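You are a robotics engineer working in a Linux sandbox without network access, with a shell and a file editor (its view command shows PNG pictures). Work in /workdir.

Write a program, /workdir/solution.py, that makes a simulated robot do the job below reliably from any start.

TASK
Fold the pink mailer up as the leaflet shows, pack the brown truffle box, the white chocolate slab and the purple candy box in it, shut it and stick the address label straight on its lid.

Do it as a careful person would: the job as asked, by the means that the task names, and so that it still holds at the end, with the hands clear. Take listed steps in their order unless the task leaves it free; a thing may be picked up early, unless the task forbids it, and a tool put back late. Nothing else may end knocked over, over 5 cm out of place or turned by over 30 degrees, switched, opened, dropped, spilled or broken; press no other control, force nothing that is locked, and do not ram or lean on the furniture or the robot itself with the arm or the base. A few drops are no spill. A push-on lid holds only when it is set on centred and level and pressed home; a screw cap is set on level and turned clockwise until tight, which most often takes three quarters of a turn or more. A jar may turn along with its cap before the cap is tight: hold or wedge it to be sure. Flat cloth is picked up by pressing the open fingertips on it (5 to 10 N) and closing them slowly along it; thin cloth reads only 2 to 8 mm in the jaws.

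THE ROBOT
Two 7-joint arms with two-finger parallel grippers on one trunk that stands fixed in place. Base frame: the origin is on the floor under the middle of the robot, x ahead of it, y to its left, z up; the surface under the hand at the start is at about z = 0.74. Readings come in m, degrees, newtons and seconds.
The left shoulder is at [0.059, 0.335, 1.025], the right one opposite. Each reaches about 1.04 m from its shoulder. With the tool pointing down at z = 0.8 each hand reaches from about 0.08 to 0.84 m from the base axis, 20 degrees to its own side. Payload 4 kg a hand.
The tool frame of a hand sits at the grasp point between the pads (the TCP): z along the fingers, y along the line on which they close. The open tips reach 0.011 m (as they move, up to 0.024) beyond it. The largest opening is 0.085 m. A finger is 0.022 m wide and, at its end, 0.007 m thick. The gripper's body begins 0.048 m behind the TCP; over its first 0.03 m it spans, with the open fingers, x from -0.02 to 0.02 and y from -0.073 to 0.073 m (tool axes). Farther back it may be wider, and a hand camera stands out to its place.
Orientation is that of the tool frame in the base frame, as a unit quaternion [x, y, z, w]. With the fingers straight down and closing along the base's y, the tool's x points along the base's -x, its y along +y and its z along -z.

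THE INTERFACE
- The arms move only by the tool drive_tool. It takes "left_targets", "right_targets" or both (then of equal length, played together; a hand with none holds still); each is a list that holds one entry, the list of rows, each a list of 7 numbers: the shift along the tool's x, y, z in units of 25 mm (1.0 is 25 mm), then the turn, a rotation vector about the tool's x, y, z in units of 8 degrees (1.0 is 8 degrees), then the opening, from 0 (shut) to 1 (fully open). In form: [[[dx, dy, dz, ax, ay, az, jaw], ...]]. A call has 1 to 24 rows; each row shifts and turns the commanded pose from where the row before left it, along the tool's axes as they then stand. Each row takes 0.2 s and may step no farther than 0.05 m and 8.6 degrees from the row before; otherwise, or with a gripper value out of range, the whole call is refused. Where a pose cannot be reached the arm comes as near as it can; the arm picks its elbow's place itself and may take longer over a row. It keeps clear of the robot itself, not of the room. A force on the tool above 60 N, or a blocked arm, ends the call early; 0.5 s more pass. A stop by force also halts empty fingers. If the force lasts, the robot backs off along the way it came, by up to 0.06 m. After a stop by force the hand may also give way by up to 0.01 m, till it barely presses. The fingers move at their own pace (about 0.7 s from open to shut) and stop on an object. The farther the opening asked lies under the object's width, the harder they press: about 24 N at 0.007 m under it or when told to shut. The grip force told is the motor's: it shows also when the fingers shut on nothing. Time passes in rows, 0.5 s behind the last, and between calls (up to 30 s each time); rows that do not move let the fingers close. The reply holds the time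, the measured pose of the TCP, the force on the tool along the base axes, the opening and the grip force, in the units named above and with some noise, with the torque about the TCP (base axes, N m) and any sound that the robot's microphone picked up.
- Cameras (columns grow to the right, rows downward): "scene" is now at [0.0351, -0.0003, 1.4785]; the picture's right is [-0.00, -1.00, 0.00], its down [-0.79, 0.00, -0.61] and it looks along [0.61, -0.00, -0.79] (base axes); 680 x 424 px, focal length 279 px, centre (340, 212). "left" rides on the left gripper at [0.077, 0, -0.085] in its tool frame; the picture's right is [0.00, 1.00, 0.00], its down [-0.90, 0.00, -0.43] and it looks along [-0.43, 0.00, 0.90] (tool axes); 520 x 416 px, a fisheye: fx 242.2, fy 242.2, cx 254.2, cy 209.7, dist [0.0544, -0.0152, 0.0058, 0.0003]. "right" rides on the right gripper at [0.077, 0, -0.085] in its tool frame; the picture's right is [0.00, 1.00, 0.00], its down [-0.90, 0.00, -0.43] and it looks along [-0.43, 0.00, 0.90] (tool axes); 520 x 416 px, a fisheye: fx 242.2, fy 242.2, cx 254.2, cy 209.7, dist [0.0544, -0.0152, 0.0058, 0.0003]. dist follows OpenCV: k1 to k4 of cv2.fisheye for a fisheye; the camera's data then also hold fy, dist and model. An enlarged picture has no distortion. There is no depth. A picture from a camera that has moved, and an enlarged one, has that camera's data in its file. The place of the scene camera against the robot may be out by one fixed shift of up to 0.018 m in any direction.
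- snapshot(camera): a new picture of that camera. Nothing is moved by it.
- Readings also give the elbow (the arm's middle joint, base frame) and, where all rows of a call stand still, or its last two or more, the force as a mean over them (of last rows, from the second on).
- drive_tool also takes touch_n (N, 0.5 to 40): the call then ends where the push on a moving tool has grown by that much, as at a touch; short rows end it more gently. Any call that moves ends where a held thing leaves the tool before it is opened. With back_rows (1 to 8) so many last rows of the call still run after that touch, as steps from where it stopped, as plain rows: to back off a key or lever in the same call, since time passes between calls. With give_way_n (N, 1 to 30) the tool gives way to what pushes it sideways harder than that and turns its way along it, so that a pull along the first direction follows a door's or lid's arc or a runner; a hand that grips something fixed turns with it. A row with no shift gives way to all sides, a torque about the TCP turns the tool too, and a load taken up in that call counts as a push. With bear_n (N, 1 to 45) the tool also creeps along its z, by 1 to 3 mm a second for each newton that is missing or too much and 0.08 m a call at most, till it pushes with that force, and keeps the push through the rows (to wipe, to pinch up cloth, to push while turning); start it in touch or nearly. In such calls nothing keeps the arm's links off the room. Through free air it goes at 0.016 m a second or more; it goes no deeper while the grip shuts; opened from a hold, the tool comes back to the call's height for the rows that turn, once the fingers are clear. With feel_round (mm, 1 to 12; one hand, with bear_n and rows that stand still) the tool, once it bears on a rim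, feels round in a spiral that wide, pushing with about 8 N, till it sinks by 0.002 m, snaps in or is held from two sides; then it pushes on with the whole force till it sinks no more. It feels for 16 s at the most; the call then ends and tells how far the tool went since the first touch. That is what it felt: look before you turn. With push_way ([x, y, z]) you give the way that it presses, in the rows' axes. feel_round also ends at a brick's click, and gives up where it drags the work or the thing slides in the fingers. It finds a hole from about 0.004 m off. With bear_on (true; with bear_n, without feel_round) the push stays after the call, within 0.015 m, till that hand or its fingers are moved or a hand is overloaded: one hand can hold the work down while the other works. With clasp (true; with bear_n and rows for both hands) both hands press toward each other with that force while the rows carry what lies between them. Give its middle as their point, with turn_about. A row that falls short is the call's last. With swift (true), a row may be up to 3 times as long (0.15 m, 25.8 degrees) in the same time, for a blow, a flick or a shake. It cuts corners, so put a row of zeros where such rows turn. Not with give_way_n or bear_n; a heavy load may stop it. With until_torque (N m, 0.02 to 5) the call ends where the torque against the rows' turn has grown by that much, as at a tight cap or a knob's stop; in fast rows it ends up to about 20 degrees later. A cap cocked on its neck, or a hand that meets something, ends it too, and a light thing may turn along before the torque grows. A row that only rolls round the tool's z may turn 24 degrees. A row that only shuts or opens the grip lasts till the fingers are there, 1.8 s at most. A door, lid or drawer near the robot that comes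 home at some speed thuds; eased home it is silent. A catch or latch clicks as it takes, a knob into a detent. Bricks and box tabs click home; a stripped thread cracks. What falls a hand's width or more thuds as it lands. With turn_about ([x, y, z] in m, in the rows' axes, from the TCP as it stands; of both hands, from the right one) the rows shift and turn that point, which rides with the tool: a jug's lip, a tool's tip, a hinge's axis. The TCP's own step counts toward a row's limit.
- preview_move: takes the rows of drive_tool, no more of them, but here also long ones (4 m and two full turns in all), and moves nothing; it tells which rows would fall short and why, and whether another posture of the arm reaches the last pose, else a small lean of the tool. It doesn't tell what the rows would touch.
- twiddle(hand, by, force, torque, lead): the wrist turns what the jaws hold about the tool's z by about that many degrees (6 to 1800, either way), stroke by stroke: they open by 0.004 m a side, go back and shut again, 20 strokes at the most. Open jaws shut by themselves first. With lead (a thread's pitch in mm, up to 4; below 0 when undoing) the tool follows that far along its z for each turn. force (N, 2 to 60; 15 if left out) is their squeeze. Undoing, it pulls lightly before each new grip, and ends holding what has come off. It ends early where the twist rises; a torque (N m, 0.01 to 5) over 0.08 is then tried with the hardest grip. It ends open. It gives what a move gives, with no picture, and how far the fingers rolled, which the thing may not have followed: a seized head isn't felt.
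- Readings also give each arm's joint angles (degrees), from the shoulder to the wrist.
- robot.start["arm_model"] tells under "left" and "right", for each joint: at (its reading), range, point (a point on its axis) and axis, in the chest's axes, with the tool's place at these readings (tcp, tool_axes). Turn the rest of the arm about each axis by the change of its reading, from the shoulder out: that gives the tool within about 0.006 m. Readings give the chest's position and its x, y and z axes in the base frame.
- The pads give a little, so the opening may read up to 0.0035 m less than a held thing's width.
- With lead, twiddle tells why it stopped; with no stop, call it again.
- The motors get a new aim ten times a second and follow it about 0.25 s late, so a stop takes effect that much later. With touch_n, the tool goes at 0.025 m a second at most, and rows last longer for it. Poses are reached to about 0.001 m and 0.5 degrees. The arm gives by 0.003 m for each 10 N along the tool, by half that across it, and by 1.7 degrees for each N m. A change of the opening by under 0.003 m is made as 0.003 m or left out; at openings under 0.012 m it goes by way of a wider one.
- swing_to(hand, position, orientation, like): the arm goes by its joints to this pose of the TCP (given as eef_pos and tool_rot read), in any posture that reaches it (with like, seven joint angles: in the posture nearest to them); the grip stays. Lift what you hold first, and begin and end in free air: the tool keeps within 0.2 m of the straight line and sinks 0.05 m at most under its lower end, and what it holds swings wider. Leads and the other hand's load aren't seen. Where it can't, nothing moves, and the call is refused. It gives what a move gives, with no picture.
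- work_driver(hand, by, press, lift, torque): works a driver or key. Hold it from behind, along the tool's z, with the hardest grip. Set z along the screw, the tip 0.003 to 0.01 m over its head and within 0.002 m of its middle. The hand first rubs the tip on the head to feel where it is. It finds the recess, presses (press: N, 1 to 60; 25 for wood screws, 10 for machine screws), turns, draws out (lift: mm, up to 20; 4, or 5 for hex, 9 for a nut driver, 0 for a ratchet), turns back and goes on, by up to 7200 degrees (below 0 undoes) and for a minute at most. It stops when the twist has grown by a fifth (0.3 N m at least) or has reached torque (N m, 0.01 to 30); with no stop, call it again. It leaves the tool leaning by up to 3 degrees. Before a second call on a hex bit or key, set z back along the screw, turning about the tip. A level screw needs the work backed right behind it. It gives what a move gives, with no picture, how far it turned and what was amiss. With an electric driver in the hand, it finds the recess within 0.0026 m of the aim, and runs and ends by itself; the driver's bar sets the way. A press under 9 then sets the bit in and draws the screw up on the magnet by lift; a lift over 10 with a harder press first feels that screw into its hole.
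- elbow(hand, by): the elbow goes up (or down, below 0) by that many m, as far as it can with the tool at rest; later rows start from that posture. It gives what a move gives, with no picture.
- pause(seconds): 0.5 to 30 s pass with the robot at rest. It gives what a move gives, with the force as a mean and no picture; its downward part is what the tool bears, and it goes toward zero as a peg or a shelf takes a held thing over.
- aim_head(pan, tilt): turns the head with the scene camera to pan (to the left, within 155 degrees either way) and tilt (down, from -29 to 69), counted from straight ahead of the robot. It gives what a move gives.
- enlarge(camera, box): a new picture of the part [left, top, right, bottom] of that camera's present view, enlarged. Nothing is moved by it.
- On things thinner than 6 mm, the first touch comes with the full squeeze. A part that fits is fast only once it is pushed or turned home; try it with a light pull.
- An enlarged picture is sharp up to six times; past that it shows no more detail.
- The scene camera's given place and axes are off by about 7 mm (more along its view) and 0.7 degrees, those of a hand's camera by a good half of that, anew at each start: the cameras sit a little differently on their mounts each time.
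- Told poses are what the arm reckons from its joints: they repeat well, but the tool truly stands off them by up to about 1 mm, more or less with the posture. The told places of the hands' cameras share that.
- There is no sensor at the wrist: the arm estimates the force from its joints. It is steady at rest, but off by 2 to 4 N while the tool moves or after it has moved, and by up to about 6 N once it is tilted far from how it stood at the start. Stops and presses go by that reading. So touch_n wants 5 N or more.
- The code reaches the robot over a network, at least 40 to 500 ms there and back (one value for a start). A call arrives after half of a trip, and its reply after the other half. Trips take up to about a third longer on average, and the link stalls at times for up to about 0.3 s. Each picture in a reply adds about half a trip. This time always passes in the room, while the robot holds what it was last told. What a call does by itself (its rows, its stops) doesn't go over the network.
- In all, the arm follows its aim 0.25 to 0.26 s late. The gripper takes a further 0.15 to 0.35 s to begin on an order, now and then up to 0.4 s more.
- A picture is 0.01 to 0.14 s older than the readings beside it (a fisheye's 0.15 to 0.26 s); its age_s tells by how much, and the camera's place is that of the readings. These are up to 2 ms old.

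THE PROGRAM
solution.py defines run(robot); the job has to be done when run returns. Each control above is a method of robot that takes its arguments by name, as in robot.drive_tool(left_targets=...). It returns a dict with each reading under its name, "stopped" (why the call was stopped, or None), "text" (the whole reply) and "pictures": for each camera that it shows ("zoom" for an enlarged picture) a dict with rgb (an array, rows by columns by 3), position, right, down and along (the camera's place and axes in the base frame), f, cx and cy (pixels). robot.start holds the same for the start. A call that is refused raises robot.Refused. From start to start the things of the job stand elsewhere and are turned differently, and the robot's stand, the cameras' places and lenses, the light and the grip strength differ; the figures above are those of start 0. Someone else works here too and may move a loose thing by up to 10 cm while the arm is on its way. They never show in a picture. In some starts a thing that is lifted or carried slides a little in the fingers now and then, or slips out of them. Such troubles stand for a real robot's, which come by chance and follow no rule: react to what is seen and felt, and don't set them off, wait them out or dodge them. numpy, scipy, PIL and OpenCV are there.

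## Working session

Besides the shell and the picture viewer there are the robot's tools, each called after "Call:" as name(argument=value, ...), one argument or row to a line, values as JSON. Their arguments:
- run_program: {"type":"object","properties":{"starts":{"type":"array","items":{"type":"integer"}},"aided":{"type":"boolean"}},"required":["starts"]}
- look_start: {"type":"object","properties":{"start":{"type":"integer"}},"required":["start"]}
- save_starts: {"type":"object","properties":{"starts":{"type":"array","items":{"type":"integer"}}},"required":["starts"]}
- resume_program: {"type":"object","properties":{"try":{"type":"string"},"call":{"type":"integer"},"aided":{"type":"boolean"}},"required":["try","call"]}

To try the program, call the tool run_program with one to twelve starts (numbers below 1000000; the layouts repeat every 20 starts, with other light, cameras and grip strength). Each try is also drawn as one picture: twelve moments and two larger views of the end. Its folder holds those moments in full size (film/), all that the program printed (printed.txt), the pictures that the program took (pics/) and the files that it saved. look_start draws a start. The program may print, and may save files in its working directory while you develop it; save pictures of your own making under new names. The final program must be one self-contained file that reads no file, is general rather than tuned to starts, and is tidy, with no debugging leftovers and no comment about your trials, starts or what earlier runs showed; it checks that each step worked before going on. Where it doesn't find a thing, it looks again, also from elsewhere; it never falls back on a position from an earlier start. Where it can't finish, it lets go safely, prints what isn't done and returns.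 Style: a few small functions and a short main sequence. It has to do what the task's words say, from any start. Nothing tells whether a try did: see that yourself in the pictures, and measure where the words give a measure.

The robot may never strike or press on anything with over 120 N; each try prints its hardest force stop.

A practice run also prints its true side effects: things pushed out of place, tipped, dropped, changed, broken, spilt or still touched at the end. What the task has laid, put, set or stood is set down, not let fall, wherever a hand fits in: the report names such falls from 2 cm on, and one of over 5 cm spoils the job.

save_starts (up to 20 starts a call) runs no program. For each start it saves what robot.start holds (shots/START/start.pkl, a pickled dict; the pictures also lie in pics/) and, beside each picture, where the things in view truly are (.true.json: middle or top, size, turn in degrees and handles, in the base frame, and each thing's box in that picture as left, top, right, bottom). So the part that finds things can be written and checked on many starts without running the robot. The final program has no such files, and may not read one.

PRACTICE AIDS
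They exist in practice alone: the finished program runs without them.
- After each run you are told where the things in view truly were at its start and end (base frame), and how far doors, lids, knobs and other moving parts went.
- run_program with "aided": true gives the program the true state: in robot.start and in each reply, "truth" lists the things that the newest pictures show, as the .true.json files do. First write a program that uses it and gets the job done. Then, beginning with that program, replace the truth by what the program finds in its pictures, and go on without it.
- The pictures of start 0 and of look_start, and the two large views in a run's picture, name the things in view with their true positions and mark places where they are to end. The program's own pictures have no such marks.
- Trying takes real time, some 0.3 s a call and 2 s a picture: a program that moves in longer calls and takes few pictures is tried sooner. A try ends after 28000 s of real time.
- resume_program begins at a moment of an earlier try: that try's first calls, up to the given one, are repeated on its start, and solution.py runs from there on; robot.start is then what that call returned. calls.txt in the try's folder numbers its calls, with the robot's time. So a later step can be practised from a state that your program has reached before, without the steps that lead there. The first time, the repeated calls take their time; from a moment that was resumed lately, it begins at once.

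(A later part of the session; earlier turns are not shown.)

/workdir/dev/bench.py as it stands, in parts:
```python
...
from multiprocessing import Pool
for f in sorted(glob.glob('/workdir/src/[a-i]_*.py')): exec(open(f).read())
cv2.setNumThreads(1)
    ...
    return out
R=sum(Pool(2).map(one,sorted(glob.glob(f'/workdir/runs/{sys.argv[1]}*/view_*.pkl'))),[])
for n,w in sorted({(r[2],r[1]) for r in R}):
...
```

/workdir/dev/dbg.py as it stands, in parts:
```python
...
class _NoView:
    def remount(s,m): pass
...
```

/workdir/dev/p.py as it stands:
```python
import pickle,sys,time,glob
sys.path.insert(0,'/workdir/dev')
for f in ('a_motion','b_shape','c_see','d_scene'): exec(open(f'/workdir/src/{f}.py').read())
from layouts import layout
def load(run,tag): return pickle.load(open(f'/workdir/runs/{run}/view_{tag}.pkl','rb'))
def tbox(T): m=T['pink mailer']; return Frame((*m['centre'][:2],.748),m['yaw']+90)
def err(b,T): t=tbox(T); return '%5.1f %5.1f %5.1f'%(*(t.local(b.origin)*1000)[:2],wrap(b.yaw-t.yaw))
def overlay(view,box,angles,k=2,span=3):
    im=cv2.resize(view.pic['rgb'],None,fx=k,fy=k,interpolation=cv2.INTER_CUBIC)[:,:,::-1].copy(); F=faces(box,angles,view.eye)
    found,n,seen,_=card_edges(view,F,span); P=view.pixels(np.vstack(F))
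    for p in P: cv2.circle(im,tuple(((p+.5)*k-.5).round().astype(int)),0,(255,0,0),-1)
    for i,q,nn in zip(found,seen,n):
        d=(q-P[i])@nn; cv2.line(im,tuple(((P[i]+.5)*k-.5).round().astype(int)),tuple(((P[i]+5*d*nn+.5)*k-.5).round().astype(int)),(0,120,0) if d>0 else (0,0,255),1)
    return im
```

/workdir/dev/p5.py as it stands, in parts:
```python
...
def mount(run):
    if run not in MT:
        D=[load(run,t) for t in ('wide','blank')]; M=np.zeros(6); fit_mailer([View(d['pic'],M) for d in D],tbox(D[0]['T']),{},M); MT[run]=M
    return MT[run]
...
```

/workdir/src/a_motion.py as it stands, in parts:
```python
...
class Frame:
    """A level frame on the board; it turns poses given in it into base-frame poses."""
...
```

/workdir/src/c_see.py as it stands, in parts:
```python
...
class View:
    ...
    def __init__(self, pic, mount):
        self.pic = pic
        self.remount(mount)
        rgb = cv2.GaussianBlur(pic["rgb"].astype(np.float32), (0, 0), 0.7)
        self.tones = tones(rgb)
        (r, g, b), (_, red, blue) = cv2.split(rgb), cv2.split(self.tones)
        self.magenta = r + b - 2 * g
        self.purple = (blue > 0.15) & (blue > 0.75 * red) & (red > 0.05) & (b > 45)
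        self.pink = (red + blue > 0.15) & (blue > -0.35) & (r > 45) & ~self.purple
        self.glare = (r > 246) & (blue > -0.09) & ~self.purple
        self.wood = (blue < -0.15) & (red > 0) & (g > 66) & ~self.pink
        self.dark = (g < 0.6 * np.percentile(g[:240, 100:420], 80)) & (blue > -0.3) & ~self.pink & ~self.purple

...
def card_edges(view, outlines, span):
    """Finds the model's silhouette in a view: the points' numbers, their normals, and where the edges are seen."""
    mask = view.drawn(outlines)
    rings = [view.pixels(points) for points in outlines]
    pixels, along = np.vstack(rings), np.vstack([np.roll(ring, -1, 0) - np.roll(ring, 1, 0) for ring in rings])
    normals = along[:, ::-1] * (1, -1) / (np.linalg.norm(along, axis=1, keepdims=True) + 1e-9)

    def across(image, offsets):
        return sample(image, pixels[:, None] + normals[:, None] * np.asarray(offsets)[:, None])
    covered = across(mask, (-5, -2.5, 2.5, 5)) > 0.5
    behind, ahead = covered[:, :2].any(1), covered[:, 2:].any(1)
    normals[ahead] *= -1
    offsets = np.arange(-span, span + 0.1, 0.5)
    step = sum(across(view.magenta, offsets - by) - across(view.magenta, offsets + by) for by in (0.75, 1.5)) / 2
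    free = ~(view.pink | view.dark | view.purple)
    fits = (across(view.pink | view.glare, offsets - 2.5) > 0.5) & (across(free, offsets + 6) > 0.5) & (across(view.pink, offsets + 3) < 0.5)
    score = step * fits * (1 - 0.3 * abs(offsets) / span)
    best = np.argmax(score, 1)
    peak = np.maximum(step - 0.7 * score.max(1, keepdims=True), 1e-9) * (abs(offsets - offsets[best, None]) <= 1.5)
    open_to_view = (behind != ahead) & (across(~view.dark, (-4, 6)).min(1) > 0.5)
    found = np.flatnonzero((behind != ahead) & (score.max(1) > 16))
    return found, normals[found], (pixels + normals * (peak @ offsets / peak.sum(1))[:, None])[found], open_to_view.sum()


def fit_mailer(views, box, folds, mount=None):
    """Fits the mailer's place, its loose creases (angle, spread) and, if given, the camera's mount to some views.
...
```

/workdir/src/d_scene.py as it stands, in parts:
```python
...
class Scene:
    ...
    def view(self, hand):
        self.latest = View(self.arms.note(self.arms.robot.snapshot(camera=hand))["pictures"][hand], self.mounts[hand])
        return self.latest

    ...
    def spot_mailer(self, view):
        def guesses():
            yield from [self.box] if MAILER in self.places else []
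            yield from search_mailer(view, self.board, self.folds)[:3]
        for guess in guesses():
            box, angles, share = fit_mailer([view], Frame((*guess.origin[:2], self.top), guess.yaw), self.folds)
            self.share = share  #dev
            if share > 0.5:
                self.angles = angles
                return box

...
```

```bash
cd /workdir && ls runs/*/view_01l.pkl | cut -d/ -f2 | tr '\n' ' '; python3 - <<'E'
s=open('/workdir/dev/bench.py').read()
s=s.replace("sorted(glob.glob(f'/workdir/runs/{sys.argv[1]}*/view_*.pkl'))","sorted(f for g in sys.argv[1].split(',') for f in glob.glob(f'/workdir/runs/{g}*/view_*.pkl'))")
s=s.replace("for f in sorted(glob.glob('/workdir/src/[a-i]_*.py')): exec(open(f).read())","import os\nfor f in sorted(glob.glob(os.environ.get('SRC','/workdir/src')+'/[a-i]_*.py')): exec(open(f).read())")
open('/workdir/dev/bench.py','w').write(s)
E
time python3 dev/bench.py 048,049,050 mailer -v 2>&1 | cut -c1-330
```

```text
047_start0 047_start1 048_start11 048_start14 048_start17 048_start19 048_start2 048_start3 048_start5 048_start9 049_start10 049_start12 049_start13 049_start15 049_start16 049_start18 049_start4 049_start6 049_start7 049_start8 050_start21 050_start22 050_start24 050_start26 050_start27 050_start28 050_start30 050_start33 050_start37 050_start38 mailer    _run_code    56/56 score [0.59 0.87] mean [-0.5  0.4  0. ] sd [1.2 1.3 0.4] max [3.2 3.7 0.9]
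     [('050_33:18l', 0.59, [1.0, 2.2, 0.1]), ('048_2:16l', 0.66, [3.0, 0.9, 0.9]), ('050_33:21r', 0.73, [-0.0, -0.6, 0.1])]
mailer    fetch_label  18/18 score [0.88 0.91] mean [2.8 0.  0.2] sd [1.5 1.  0.3] max [5.5 1.8 0.7]
     [('049_16:41l', 0.88, [3.3, -1.4, 0.2]), ('050_21:35l', 0.89, [2.2, 0.6, 0.0]), ('049_12:42l', 0.89, [4.1, -0.3, 0.4])]
mailer    fold_ears    56/56 score [0.78 0.9 ] mean [0.7 0.8 0.1] sd [1.1 1.1 0.4] max [3.8 2.8 0.8]
     [('050_33:19r', 0.78, [1.7, 0.4, 0.1]), ('048_17:15r', 0.8, [0.9, 0.9, -0.6]), ('049_7:15r', 0.8, [-0.2, 0.1, 0.2])]
mailer    look_at_lid  36/36 score [0.88 0.91] mean [2.2 0.3 0.2] sd [1.8 1.1 0.3] max [6.1 2.7 0.7]
     [('050_26:36l', 0.88, [2.4, 0.2, 0.1]), ('050_21:33l', 0.88, [2.4, 0.6, -0.0]), ('048_11:39l', 0.89, [1.9, 1.7, 0.4])]
mailer    look_in      198/198 score [0.55 0.9 ] mean [-0.1  0.4  0.1] sd [1.  1.1 0.4] max [2.4 3.  1. ]
     [('050_33:22l', 0.55, [-0.0, 0.2, 1.0]), ('050_33:31l', 0.56, [-0.4, 1.2, 0.5]), ('050_33:26l', 0.56, [-1.8, 1.2, -0.8])]
mailer    put_item     82/82 score [0.58 0.92] mean [ 0.5  1.9 -0.1] sd [3.  1.  0.4] max [18.3  3.9  0.9]
     [('050_33:29l', 0.58, [15.8, 1.4, 0.3]), ('050_33:25l', 0.61, [18.3, 1.7, 0.9]), ('050_33:34l', 0.64, [0.5, 3.2, -0.1])]
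mailer    raise_back   29/29 score [0.52 0.9 ] mean [1.4 0.8 0.1] sd [1.2 1.1 0.5] max [4.1 3.3 1.1]
     [('050_21:10l', 0.52, [0.9, 1.0, 0.2]), ('049_16:10l', 0.54, [-0.1, 1.4, -0.7]), ('050_38:10l', 0.66, [0.9, 2.4, -0.3])]
mailer    raise_front  28/28 score [0.84 1.  ] mean [ 0.1  0.  -0.1] sd [1.2 1.2 0.3] max [3.3 3.  0.6]
     [('049_10:08l', 0.84, [0.3, -0.3, 0.5]), ('050_33:12l', 0.84, [1.6, -1.6, -0.1]), ('048_3:08l', 0.97, [0.6, -0.8, 0.0])]
mailer    take_edge    112/112 score [0.65 0.96] mean [0.1 0.3 0. ] sd [1.2 1.3 0.4] max [3.5 3.6 1. ]
     [('050_33:17l', 0.65, [-0.0, 2.3, 0.3]), ('050_33:20r', 0.69, [-0.4, -0.0, 0.2]), ('049_13:16r', 0.71, [-0.1, -1.1, 0.2])]
mailer    take_front   28/28 score [0.92 0.97] mean [-0.1 -0.6 -0.1] sd [0.9 0.8 0.4] max [2.5 2.  0.8]
     [('048_5:11r', 0.92, [-1.3, -1.8, 0.2]), ('050_33:15r', 0.93, [0.2, -0.7, -0.6]), ('050_24:11r', 0.94, [-1.9, -0.1, 0.2])]
mailer    two_views    107/112 score [0.51 0.97] mean [ 0.2 -0.  -0. ] sd [3.6 3.5 0.4] max [12.2  8.7  0.9] missed<=0.45
     [('049_6:04l', 0.51, [3.3, -1.7, -0.0]), ('050_33:03l', 0.53, [-7.4, 5.1, -0.3]), ('049_7:06r', 0.54, [-2.3, 1.8, 0.0])]
real	1m24.309s
user	2m36.854s
sys	0m4.953s
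```

```bash
cd /workdir && python3 dev/ov.py 2 1.5 050_21:10 049_16:10 050_38:10 048_2:16 >/dev/null
```

```text
(no output)
```

View /workdir/pics/s.png

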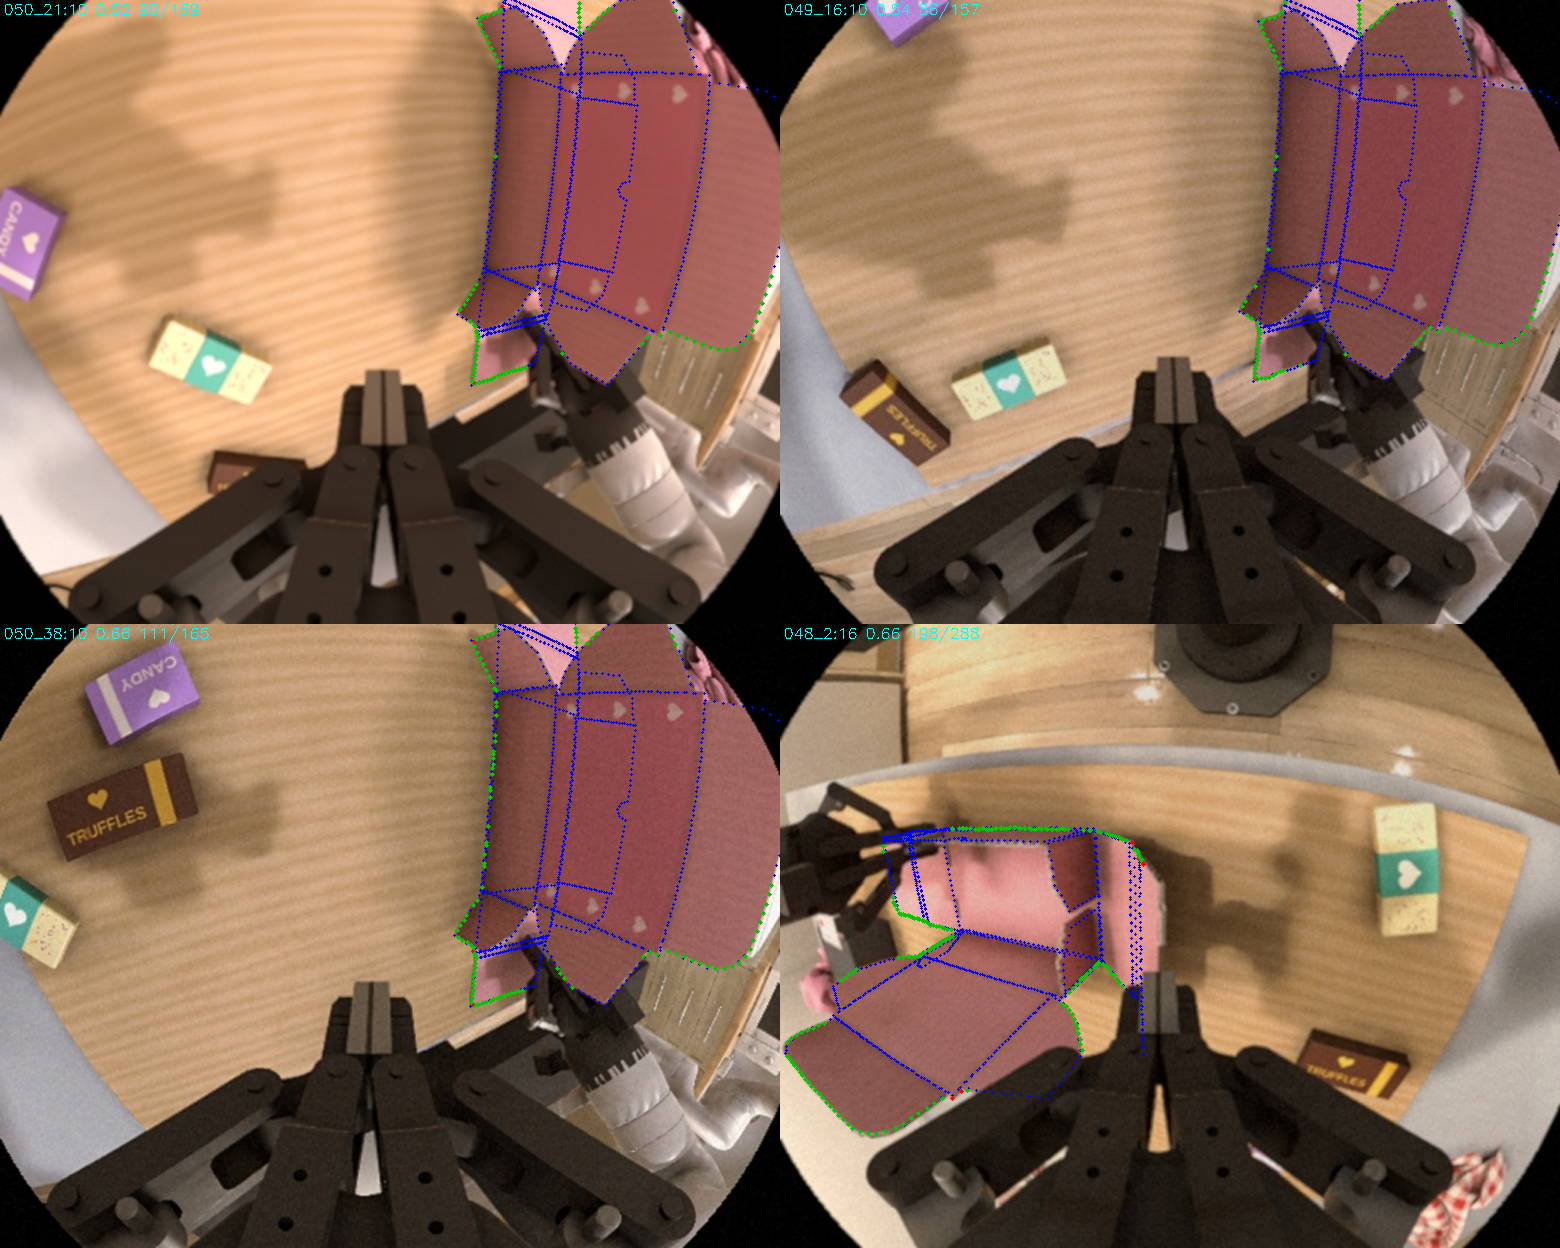

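```bash
cd /workdir && grep -v "#dev$" src/e_fold.py
```

```text
SCOOP = 0.05                          # opening while one finger works on an edge
HOME = Frame((0, 0, 0), 0)

# Room that the card, and a hand at work on it, take on the board: rectangles (x0, y0, x1, y1).
BLANK = [(-0.1, -0.14, 0.116, 0.14), (-0.057, -0.227, 0.057, 0.227), (0.12, -0.135, 0.21, 0.135),
         (0.2, -0.078, 0.285, 0.078)]
FLAP_ROOM = BLANK + [(0.28, 0.03, 0.335, 0.06), (-0.16, -0.12, -0.1, 0.0)]
SIDE_ROOM = {"left": [(-0.057, -0.227, 0.057, 0.227), (-0.035, 0.2, -0.005, 0.278), (-0.11, 0.09, 0.11, 0.19),
                      (0.03, -0.24, 0.13, -0.09)],
             "right": [(-0.057, -0.227, 0.057, 0.1), (-0.05, -0.36, 0.01, -0.2), (-0.11, -0.31, 0.13, -0.09)]}


class Hinge(Frame):
    """A level crease: x runs out along the flat panel; lean is outward, roll is +-90 (jaws across it)."""

    def __init__(self, box, x, y, outward, roll):
        super().__init__(box.point(x, y, CARD / 2), box.yaw + outward)
        self.roll = roll

    def at(self, xz, lean, width, spot=(0, 0, TIP)):
        return self.pose((xz[0], 0, xz[1]), attitude(self.roll, lean), width, spot)

    def pad(self, xz, lean, depth=0.0, width=SCOOP, finger=1):
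        """The pad of the outer finger (or the inner one, -1) at xz, that far up from its tip."""
        return self.at(xz, lean, width, (0, -finger * np.sign(self.roll) * width / 2, finger_reach(width) - depth))

    def pinch(self, angle, radius=0.03, width=0.0, base=(0, 0)):
        return self.at(base + polar(radius, angle), 90 - angle, width)

    def behind(self, angle, lean, gap=0.0, radius=0.05):
        """The shut fingertip against the outside of the panel, when that stands at this angle."""
        back, up = (np.interp(angle, [90, 170], ends) for ends in ([0.0075, 0.002], [0.005, 0.001]))
        return self.at(polar(radius, angle) + polar(back + gap, angle - 90), lean, 0, (0, 0, TIP - up))


def roomy(scene, shape, x, y, yaw, turns=(0,), poses=()):
    """The place near a wanted one where a shape keeps clear of the things about and the hands reach their poses."""
    things, shape, middle = scene.obstacles(), np.array(shape), scene.board.origin[0]

    def cost(box):
        local = box.local(things)[:, None, :2]
        clear = np.maximum(shape[:, :2] - local, local - shape[:, 2:]).max(axis=2).min()
        wrists = [(hand, box.point(*pose[0]), box.point(*wrist_at(pose))) for hand, pose in poses]
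        short = sum(strain(hand, wrist) + 3 * max(0, middle - 0.212 - tip[0]) + max(0, wrist[0] - middle - 0.2)
                    for hand, tip, wrist in wrists)
        return np.linalg.norm(box.origin[:2] - (x, y)) + 0.002 * abs(box.yaw - yaw) + 4 * short - 12 * min(clear, 0.012)
    shifts = np.arange(-0.1, 0.101, 0.01)
    return min((Frame((x + dx, y + dy, scene.top), yaw + by) for dx in shifts for dy in shifts for by in turns), key=cost)


def way_to(scene, shape, goal):
    """Places by which the mailer slides and turns to a goal."""
    box = scene.box
    count = int(abs(goal.yaw - box.yaw) / 15) + 2
    return [roomy(scene, shape, *(box.origin + t * (goal.origin - box.origin))[:2], box.yaw + t * (goal.yaw - box.yaw))
            for t in np.arange(1, count) / count] + [goal]


def lift_edge(arms, hand, hinge, length, push, holds):
    """Pushes on a flat panel's edge and takes it up by friction, which leaves it bent up."""
    floor, reach = -CARD / 2 - 0.001, length - push
    start = hinge.pad((length + 0.007, floor), 8)
    arms.move({hand: [raised(start, z) for z in (0.03, 0.009, 0.003, 0)],
               **{holder: [raised(pose, z) for z in (0.012, 0.002, -0.008)] for holder, pose in holds.items()}})
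    arms.go(hand, hinge.pad((reach, floor), 8),
            *[hinge.pad(polar(reach, t) * (1, 1.05) - (0, CARD / 2), 8) for t in (5, 10, 16, 23, 30, 37, 44, 51)], step=0.007)


def scoop(arms, hand, hinge, length, angle):
    """Gets a finger under a lifted panel, raises it to an angle and pinches it."""
    lean = max(90 - angle - 2, 20)
    under = [hinge.pad(polar(length - 0.0025, t), max(min(lean, 78 - t), 90 - angle - 2), np.interp(t, [20, 70], [0.014, 0.026]))
             for t in np.linspace(20, angle - 12, 2 + (angle > 60) * 3)]
    arms.go(hand, hinge.pad((length - 0.011, 0.044), 14), hinge.pad((length + 0.008, 0.028), (14 + lean) / 2),
            hinge.pad((length + 0.005, 0.006), lean), *under,
            hinge.pinch(angle, length - 0.028, 0.02), *stay(hinge.pinch(angle, length - 0.028), 0.6), step=0.02)


def take_edge(arms, scene, hand, panel, crease, length, push, angle, holds=lambda box: {}):
    """Takes a flat panel up by its edge into a pinch, while the other hand holds the card down."""
    def hover(box):
        return {hand: raised(Hinge(box, *crease).pad((length + 0.007, 0), 8), 0.1),
                **{holder: raised(pose, 0.035) for holder, pose in holds(box).items()}}
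    for more in (0, 0.003, 0.006, 0):
        box = scene.approach(hand, MAILER, hover)
        lift_edge(arms, hand, Hinge(box, *crease), length, push + more, holds(box))
        scoop(arms, hand, Hinge(box, *crease), length, angle)
        if arms.holds(hand, CARD):
            return box
        arms.go(hand, arms.backed(hand, 0.05, SCOOP))
        scene.folds[panel] = (12, 15)
    raise Failed(f"no hold on the mailer's {panel} panel")


def side_hold(box):
    """The right hand's shut tip on the near side panel, leaning out, and toward the lid if it is short of room."""
    poses = [box.pose((-0.015, 0.15, 0), attitude(-90, lean, toward), 0) for lean, toward in ((26, 90), (28, 70), (31, 55))]
    return {"right": min(poses, key=lambda pose: strain("right", wrist_at(pose)))}


def swung_lid(box, wall, lid, flap):
    """The hand that pinches the flap, for angles of the back wall, the lid and the flap."""
    return Hinge(box, HALF_X, 0.05, 0, 90).pinch(wall + lid + flap, FLAP - 0.028, 0, polar(BACK, wall) + polar(LID, wall + lid))


def behind_lid(box):
    return Hinge(box, HALF_X, 0.05, 0, 90).at((0.17, 0.095), 63, 0)


def front_grip(box, angle=90, width=0.0, back=0.0):
    """The right hand on the front wall, on its own side of the notch and leaning to that side."""
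    R = turn((0, 1, 0), angle - 90) @ attitude(-90, 23, -90)
    x, z = polar(0.038, angle)
    return box.pose(vec(-HALF_X - x, -0.048, z + CARD / 2) - back * R[:, 2], R, width)


def side_grip(box, hand="left", width=0.0, x=-0.025, z=0.026, lean=12):
    """A hand astride the double wall on its side."""
    return box.pose((x, SIDE[hand] * (HALF_Y - RIM / 2), z), attitude(0, lean, 180), width)


def side_crease(hand, y=HALF_Y):
    return -0.02, SIDE[hand] * y, 90 * SIDE[hand], -90 * SIDE[hand]


def front_crease(box):
    """The hand that best reaches the flat front wall, and how it meets that wall's crease."""
    hand = min(HANDS[::-1], key=lambda hand: strain(hand, wrist_at(Hinge(box, -HALF_X, 0, 180, 90).pad((WALL, 0), 20)))
               + 0.01 * (hand == "right" and not -20 < box.yaw < 120))
    roll = min((-90, 90), key=lambda roll: max(abs(yaw + 180 + roll - 360 * (hand == "right" or roll > 0) - 150 * SIDE[hand])
                                               for yaw in (box.yaw, 90)))
    return hand, (-HALF_X, 0.03 * SIDE[hand], 180, roll)


def raise_front(arms, scene):
    """Raises the front wall, and by it turns the blank till its lid lies to the left."""
    hand, crease = front_crease(scene.box)
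    holder = other(hand)

    def holds(box):
        toward = box.yaw + np.clip(wrap(90 * SIDE[holder] - box.yaw), -90, 90)
        return {holder: (box.point(0.01, crease[1], 0) + 0.01 * unit(toward), attitude(toward, 47, toward), 0)}

    def pinch(box, angle, width=0.0):
        return Hinge(box, *crease).pinch(angle, WALL - 0.028, width)
    box = take_edge(arms, scene, hand, "front", crease, WALL, 0.011, 76, holds)
    arms.fly({holder: [arms.backed(holder, 0.06), parked(holder)]})
    poses = [("left", swung_lid(HOME, 92, 10, -2)), ("left", behind_lid(HOME)), (hand, pinch(HOME, 88)),
             ("right", HOME.pose((-0.015, 0.15, 0), attitude(-90, 28, 70))), ("right", front_grip(HOME, 62, 0, 0.06))]
    goal = roomy(scene, FLAP_ROOM, 0.55, scene.board.origin[1] - 0.06, 90, (-30, -20, -10, 0, 10, 20), poses)
    places = way_to(scene, BLANK, goal)
    arms.go(hand, pinch(box, 104), *[pinch(place, 104) for place in places], *stay(pinch(goal, 104), 2.6 - 0.4 * len(places)),
            pinch(goal, 88), *jaws(0.03), raised(pinch(goal, 88, 0.03), 0.06), step=0.03)
    scene.places[MAILER], scene.folds["front"] = Frame(goal.point(0.012, 0, 0), goal.yaw), (57, 8)
    arms.fly({"right": [parked("right")]})
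    scene.approach("left", MAILER, lambda box: {"left": viewing("left", box.point(0.1, 0, 0), box.yaw + 90, 0.32)})
    if abs(scene.box.yaw - goal.yaw) > 25:
        raise Failed("the mailer slipped while it was turned")


def crease_back(arms, box):
    """Presses the back wall so far over that it springs back upright."""
    back = Hinge(box, HALF_X, 0.05, 0, 90)

    def behind(angle, gap=0.0):
        return back.behind(angle, np.interp(angle, [60, 90, 140, 170], [64, 52, 26, 10]), gap, np.interp(angle, [70, 125], [0.059, 0.05]))
    arms.go("left", behind_lid(box), behind(55, 0.01), *[behind(t) for t in (*range(60, 140, 10), *range(140, 169, 4))])
    arms.go("left", *[behind(t) for t in np.linspace(168, 178, 7)], *stay(behind(178), 3.4))
    arms.go("left", *[behind(t) for t in np.linspace(178, 90, 7)[1:]], back.at((0.08, 0.08), 50, 0))


def raise_back(arms, scene):
    """Takes the lid up by its flap, then creases the back wall."""
    box = take_edge(arms, scene, "left", "flap", (HALF_X + BACK + LID, 0.05, 0, 90), FLAP, 0.012, 48, side_hold)
    arms.go("left", *[swung_lid(box, 92 * t, 10 * min(1, 4 * t), 48 - 50 * t) for t in np.linspace(0, 1, 13)[1:]],
            *stay(swung_lid(box, 92, 10, -2), 2.0))
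    arms.go("left", *[swung_lid(box, wall, 10, 0) for wall in (82, 73, 64)], *jaws(0.03))
    arms.fly({"left": [arms.backed("left", 0.05), box.pose((0.286, 0.05, 0.2), attitude(90, 45), 0), behind_lid(box)]})
    scene.folds.update({"back": (91, 6), "lid": (0, 2), "flap": (11, 6), "left back ear": (-38, 15), "right back ear": (-38, 15)})
    for attempt in range(2):
        crease_back(arms, box)
        box = scene.approach("left", MAILER, lambda box: {"left": box.pose((0.24, 0.06, 0.16), attitude(90, 25, 0), 0)})
        if scene.angles["back"] > 80:
            return arms.park("left")
    raise Failed("the back wall does not stay up")


def slide_for(arms, scene, worker, grip):
    """Slides the box in one hand's grip to where the other hand has room to work."""
    side, hand = SIDE[worker], other(worker)
    poses = [(hand, grip(HOME)), (worker, HOME.pose((0.02, 0.06 * side, 0.02), attitude(0, 34, 145 * side))),
             (worker, HOME.pose((-0.09, 0.12 * side, 0.02), attitude(0, 20, 90 * side))),
             (worker, HOME.pose((-0.02, 0.08 * side, 0.1), attitude(0, 14, -90 * side))), (worker, side_grip(HOME, worker, 0, 0.03, 0.02, 40)),
             *[("left", HOME.pose((0.115, 0.18, 0.12), attitude(0, 56, 72)))] * (worker == "left")]
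    goal = roomy(scene, SIDE_ROOM[worker], 0.45, scene.board.origin[1] + 0.04 - 0.045 * side, 3 * side, (0, 9 * side, -6 * side), poses)
    shape = BLANK[:2] if worker == "left" else SIDE_ROOM[worker][:1]
    places = way_to(scene, shape, goal)
    arms.go(hand, *[grip(place) for place in places], raised(grip(goal), -0.009), step=0.03)
    scene.places[MAILER] = goal


def release(arms, box, hand):
    """Opens a hand that holds a wall and takes it up and out to its side."""
    side = SIDE[hand]
    arms.go(hand, arms.shifted(hand, (0, 0, 0.009)), *jaws(0.025, 0.6), arms.backed(hand, 0.04), arms.backed(hand, 0.085))
    arms.fly({hand: [box.pose((-0.04, 0.18 * side, 0.13), attitude(20 * side, 20, 100 * side), 0)]})


def take_front(arms, scene):
    """Pinches the front wall, stands it up and turns the box by it till the lid is at the far side."""
    for attempt in range(3):
        box = scene.approach("right", MAILER, lambda box: {"right": front_grip(box, 62, 0.04, 0.09)}, arms.backed("right", 0.07))
        angle = np.clip(scene.angles["front"] + 4, 54, 80)
        arms.go("right", front_grip(box, angle, 0.04, 0.045), front_grip(box, angle, 0.04), *stay(front_grip(box, angle), 1.0))
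        if arms.holds("right", CARD):
            slide_for(arms, scene, "left", front_grip)
        if arms.holds("right", CARD):
            return scene.folds.update({"front": (89, 1), "back": (86, 5)})
        arms.go("right", *jaws(0.04))
    raise Failed("no hold on the front wall")


def take_side(arms, scene):
    """Takes the box over by its finished left wall and makes room for the right hand."""
    arms.go("left", *stay(side_grip(scene.box), 0.8))
    if not arms.holds("left", DOUBLE):
        raise Failed("no hold on the left wall")
    release(arms, scene.box, "right")
    slide_for(arms, scene, "right", side_grip)


def fold_ears(arms, scene, hand):
    """Turns in the two ears on a hand's side, each so far that it springs back to a right angle."""
    side = SIDE[hand]

    def behind(end, angle):
        along, across = turn((0, 0, end * side), angle) @ (0, side, 0), turn((0, 0, end * side), angle) @ (end, 0, 0)
        c, s = np.abs(unit(angle)[:2])
        p = vec(end * HALF_X, side * EAR_Y, 0.023) + np.interp(angle, [30, 80], [0.043, 0.038]) * along
        lean, toward = (np.interp(angle, [70, 110, 160], v) for v in ([44, 38, 34], [92, 125, 145])) if end > 0 else (20, 90)
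        return scene.box.pose(p + (CARD / 2 + 0.011 * c + 0.0065 * s) * across, attitude(12 * side, lean, toward * side), 0, (0, 0, TIP - 0.004))

    def at(x, y, z, lean, toward=90, roll=12):
        return scene.box.pose((x, y * side, z), attitude(roll * side, lean, toward * side), 0)
    scene.approach(hand, MAILER, lambda box: {hand: at(0.04, 0.2, 0.14, 30, 90, 25)})
    arms.go(hand, at(0.115, 0.16, 0.1, 40, 85), at(0.115, 0.125, 0.065, 43, 85), at(0.115, 0.11, 0.022, 43, 85))
    arms.go(hand, *[behind(1, t) for t in np.linspace(-20, 172, 10)])
    arms.go(hand, *stay(behind(1, 168), 2.6), *[behind(1, t) for t in (120, 90, 60)], at(0, 0.16, 0.045, 25), at(-0.1, 0.165, 0.035, 20))
    arms.go(hand, *[behind(-1, t) for t in np.linspace(-35, 160, 10)])
    arms.go(hand, *stay(behind(-1, 160), 2.2), *[behind(-1, t) for t in (120, 90, 60)], at(0, 0.15, 0.05, 22))
    scene.folds.update({hand + " front ear": (88, 4), hand + " back ear": (88, 4)})


def raise_side(arms, scene, hand):
    """Takes a side panel up by its edge and creases its outer wall."""
    box = take_edge(arms, scene, hand, hand + " inner", side_crease(hand, HALF_Y + OUTER + RIM), INNER, 0.009, 48)

    def swung(wall, panel):
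        return Hinge(box, *side_crease(hand)).pinch(panel, INNER - 0.028, 0, polar(OUTER + RIM - 0.004 * min(1, wall / 30), wall))
    arms.go(hand, *[swung(t, np.interp(t, [0, 45, 90], [48, 82, 94])) for t in np.linspace(0, 88, 11)[1:]],
            *stay(swung(88, 94), 1.0), swung(75, 86), swung(60, 76), *jaws(0.03))
    arms.go(hand, arms.backed(hand, 0.045))
    scene.folds.update({hand + " outer": (52, 8), hand + " inner": (17, 8)})


def straighten_back(arms, scene):
    """Nudges the back wall upright: while it leans out, its ear stands in the way of the side wall's rim."""
    def finger(x, y, z, lean=56, toward=72):
        return scene.box.pose((x, y, z), attitude(0, lean, toward), 0, (0.011, 0, TIP))
    way = [finger(0.05, 0.22, 0.15, 35, 80), finger(0.105, 0.18, 0.12), finger(0.095, 0.075, 0.105)]
    arms.fly({"left": way})
    arms.go("left", *stay(finger(HALF_X + 0.0055, 0.075, 0.105), 0.6), step=0.006)
    arms.fly({"left": way[::-1]})
    scene.folds["back"] = (87, 3)


def roll_side(arms, box, hand):
    """Rolls a raised side wall over the ears and squeezes it; tells whether it lies double."""
    outer = Hinge(box, *side_crease(hand))
    arms.go(hand, outer.at((0.1, 0.14), 20, 0), outer.at((0.12, 0.07), 45, 0), outer.behind(35, 52, 0.008))

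    def inner_pad(*way):
        return [outer.pad((x, z), lean, 0, width, -1) for x, z, lean, width in way]
    arms.go(hand, *[outer.behind(t, np.interp(t, [40, 90], [52, 20])) for t in (45, 55, 65, 75, 85, 90)],
            *inner_pad((0.007, 0.06, 22, 0.012), (0.007, 0.066, 22, 0.03), (0.007, 0.072, 22, 0.045), (0.007, 0.076, 22, 0.05),
                       (0.007, 0.078, 22, 0.05)))
    arms.go(hand, *inner_pad((-0.008, 0.088, 26, 0.05), (-0.025, 0.088, 30, 0.05), (-0.038, 0.076, 30, 0.05),
                             (-0.042, 0.062, 22, 0.049), (-0.041, 0.044, 13, 0.045), (-0.036, 0.027, 5, 0.039),
                             (-0.032, 0.014, 0, 0.035)), step=0.01)
    for start in (0.035, 0.026, 0.022):
        # the fingers rise as they shut, which lifts the tabs over the floor
        arms.go(hand, *[outer.at((0.002 - max(width, 0.011) / 2, z), 0, width) for width, z in
                        zip(np.linspace(start, 0, 7), np.linspace(0.014, 0.028, 7))], outer.at((-RIM / 2, 0.028), 0, 0),
                *stay(outer.at((-RIM / 2, 0.021), 0, 0), 0.4))
        if arms.holds(hand, DOUBLE - 0.001):
            return True
        arms.go(hand, *jaws(0.028, 0.6), outer.at((-0.012, 0.014), 0, 0.028))
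    return False


def latch_side(arms, box, hand):
    """Guides the rolled wall between the fingers and presses on its rim with the palm; tells whether both tabs click."""
    def leant(z, width):
        return side_grip(box, hand, width, 0.03, z, 40)
    arms.go(hand, *jaws(0.015, 0.4), side_grip(box, hand, 0.015, 0.005, 0.026, 20))
    for width, depth in ((0.0095, 0.001), (0.0095, -0.005), (0.0088, -0.006), (0.0099, -0.006), (0.008, -0.006)):
        if arms.clicks >= 2:
            break
        arms.go(hand, *stay(leant(0.028, 0.015), 0.6), *stay(leant(0.026, width), 0.8),
                *[leant(z, width) for z in np.linspace(0.016, depth, 5)], leant(depth, width))
    arms.go(hand, leant(0.024, None), *jaws(0.025, 0.4), side_grip(box, hand, 0.025))
    return arms.clicks >= 2


def fold_side(arms, scene, hand):
    """Folds one side wall over its ears and locks it; leaves the hand astride it."""
    arms.clicks = 0
    fold_ears(arms, scene, hand)
    raise_side(arms, scene, hand)
    if hand == "left":
        straighten_back(arms, scene)
    box = scene.approach(hand, MAILER, lambda box: {hand: Hinge(box, *side_crease(hand)).at((0.1, 0.14), 20, 0)})
    for attempt in range(3):
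        if roll_side(arms, box, hand) and latch_side(arms, box, hand):
            scene.folds.update({f"{hand} {panel}": (90, 0) for panel in ("outer", "rim", "inner", "front ear", "back ear")})
            return scene.folds.update({"front": (89.5, 0), "back": (89, 1)})
        arms.go(hand, *jaws(0.03, 0.6), arms.shifted(hand, (0, 0, 0.11)))
    raise Failed(f"the {hand} wall does not lock")


def fold_box(arms, scene):
    raise_front(arms, scene)
    raise_back(arms, scene)
    take_front(arms, scene)
    fold_side(arms, scene, "left")
    take_side(arms, scene)
    fold_side(arms, scene, "right")
    release(arms, scene.box, "right")
    arms.fly({"right": [parked("right")]})
    goal = Frame((0.47, scene.board.origin[1], scene.top), 0)
    arms.go("left", side_grip(scene.box), side_grip(goal), raised(side_grip(goal), -0.009), step=0.03)
    scene.places[MAILER] = goal
    release(arms, goal, "left")
```

```bash
cd /workdir && python3 - <<'E'
p='src/c_see.py'
s=open(p).read()
s=s.replace("        self.magenta = r + b - 2 * g\n","        self.tints = r + b - 2 * g, b - g      # both drop from card to wood, the second even where the card glares white\n")
s=s.replace("""    step = sum(across(view.magenta, offsets - by) - across(view.magenta, offsets + by) for by in (0.75, 1.5)) / 2
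    free = ~(view.pink | view.dark | view.purple)
""","""    step = np.maximum(*[sum(across(tint, offsets - by) - across(tint, offsets + by) for by in (0.75, 1.5)) / 2 for tint in view.tints])
    free = ~(view.pink | view.glare | view.dark | view.purple)
""")
s=s.replace("(score.max(1) > 16)","(score.max(1) > 10)")
open(p,'w').write(s)
E
time python3 dev/bench.py 048,049,050 mailer -v 2>&1 | cut -c1-330
```

```text
mailer    _run_code    56/56 score [0.67 0.88] mean [-0.5  0.3  0.1] sd [1.2 1.4 0.4] max [3.2 3.7 0.9]
     [('049_8:14l', 0.67, [0.2, -0.9, 0.4]), ('048_19:14l', 0.68, [-0.9, 1.0, 0.1]), ('050_33:18l', 0.7, [0.6, 2.0, 0.1])]
mailer    fetch_label  18/18 score [0.87 0.92] mean [ 2.8 -0.   0.1] sd [1.5 1.  0.3] max [5.5 1.8 0.6]
     [('050_26:34l', 0.87, [1.5, -1.2, 0.1]), ('049_16:41l', 0.88, [3.3, -1.5, 0.2]), ('050_21:35l', 0.89, [2.2, 0.6, 0.0])]
mailer    fold_ears    56/56 score [0.88 0.93] mean [0.6 0.8 0.1] sd [1.2 1.1 0.4] max [3.8 2.8 0.8]
     [('049_10:12l', 0.88, [0.6, 0.2, 0.7]), ('049_7:15r', 0.9, [-0.6, 0.1, 0.3]), ('049_13:12l', 0.9, [-0.0, 0.3, 0.5])]
mailer    look_at_lid  36/36 score [0.88 0.91] mean [2.2 0.3 0.2] sd [1.8 1.1 0.3] max [6.1 2.7 0.7]
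     [('050_21:33l', 0.88, [2.4, 0.6, -0.0]), ('050_27:40l', 0.89, [-0.8, 1.0, 0.3]), ('048_19:42l', 0.9, [3.4, 0.1, 0.2])]
mailer    look_in      198/198 score [0.8  0.91] mean [-0.1  0.4  0.1] sd [0.9 1.1 0.4] max [2.4 3.  0.9]
     [('048_2:20l', 0.8, [0.6, -0.8, 0.6]), ('048_11:30l', 0.81, [0.9, 2.3, 0.0]), ('048_2:23l', 0.82, [0.4, -1.1, 0.6])]
mailer    put_item     82/82 score [0.88 0.99] mean [ 0.1  1.9 -0.1] sd [1.4 0.9 0.3] max [3.2 3.7 0.8]
     [('049_13:29l', 0.88, [-1.1, 0.7, -0.2]), ('050_30:29l', 0.91, [0.8, 2.9, 0.0]), ('050_30:21l', 0.92, [1.1, 3.1, 0.0])]
mailer    raise_back   29/29 score [0.85 0.99] mean [1.4 0.8 0.1] sd [1.2 1.1 0.5] max [3.9 3.3 1. ]
     [('049_10:10l', 0.85, [0.8, -0.2, 1.0]), ('050_24:10l', 0.91, [1.8, -1.0, 1.0]), ('050_21:10l', 0.93, [0.9, 1.0, 0.2])]
mailer    raise_front  28/28 score [0.93 1.01] mean [ 0.1  0.  -0.1] sd [1.2 1.2 0.3] max [3.3 3.  0.6]
     [('050_33:12l', 0.93, [1.6, -1.6, -0.1]), ('049_10:08l', 0.95, [0.1, -0.2, 0.5]), ('050_22:08l', 0.98, [-1.1, -0.4, -0.6])]
mailer    take_edge    112/112 score [0.79 0.99] mean [0.  0.3 0. ] sd [1.2 1.3 0.4] max [3.3 3.6 1. ]
     [('049_13:16r', 0.79, [-0.2, -1.2, 0.2]), ('050_33:17l', 0.86, [0.0, 2.3, 0.3]), ('048_17:16r', 0.87, [0.6, -1.0, -0.2])]
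mailer    take_front   28/28 score [0.94 0.98] mean [-0.1 -0.6 -0.1] sd [0.9 0.8 0.4] max [2.5 2.  0.8]
     [('048_5:11r', 0.94, [-1.2, -1.8, 0.2]), ('050_26:11r', 0.95, [1.5, -1.8, -0.5]), ('048_17:11r', 0.96, [0.2, -1.1, -0.8])]
mailer    two_views    108/112 score [0.51 0.97] mean [ 0.2 -0.  -0. ] sd [3.6 3.5 0.4] max [12.2  8.7  1.2] missed<=0.45
     [('050_33:05r', 0.51, [-2.7, 2.7, -1.2]), ('049_6:04l', 0.51, [3.4, -1.6, -0.0]), ('049_7:06r', 0.54, [-2.3, 1.8, 0.0])]
real	1m25.344s
user	2m42.191s
sys	0m3.533s
```

```bash
cd /workdir && python3 - <<'E'
p='src/c_see.py'
s=open(p).read()
s=s.replace("""        self.pic = pic
        self.remount(mount)""","""        self.pic, self.calibrated = pic, mount.any()
        self.remount(mount)""")
open(p,'w').write(s)
p='src/d_scene.py'
s=open(p).read()
s=s.replace("""fit_mailer([view], Frame((*guess.origin[:2], self.top), guess.yaw), self.folds)""","""fit_mailer([view], Frame((*guess.origin[:2], self.top), guess.yaw), self.folds,
                                            None if view.calibrated else np.zeros(6))""")
open(p,'w').write(s)
E
time python3 dev/bench.py 048,049,050 mailer -v 2>&1 | cut -c1-330 | tail -2; grep -c "" dev/dbg.py; grep -n "def spot\|def view\|FALLBACK" dev/dbg.py
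```

```text
mailer    two_views    112/112 score [0.98 1.  ] mean [ 0.5  0.3 -0.1] sd [2.9 2.7 0.4] max [9.8 6.9 0.9]
     [('048_5:04l', 0.98, [-3.4, -1.7, 0.8]), ('049_10:05r', 0.98, [1.2, -0.4, -0.2]), ('048_11:03l', 0.98, [2.2, 3.8, 0.1])]
118
4:ZB=0.748; RESUME=None; FALLBACK=False
86:    def view(s,hand):
104:    def spot(s,view,name):
117:            if FALLBACK and ok and name in a.now and np.linalg.norm(t.local(s.places[name].origin)[:2])>.007 and s.mounts['right'].any(): s.places[name]=t; o+=['FELL BACK']
real	1m24.161s
user	2m41.208s
sys	0m4.494s
```

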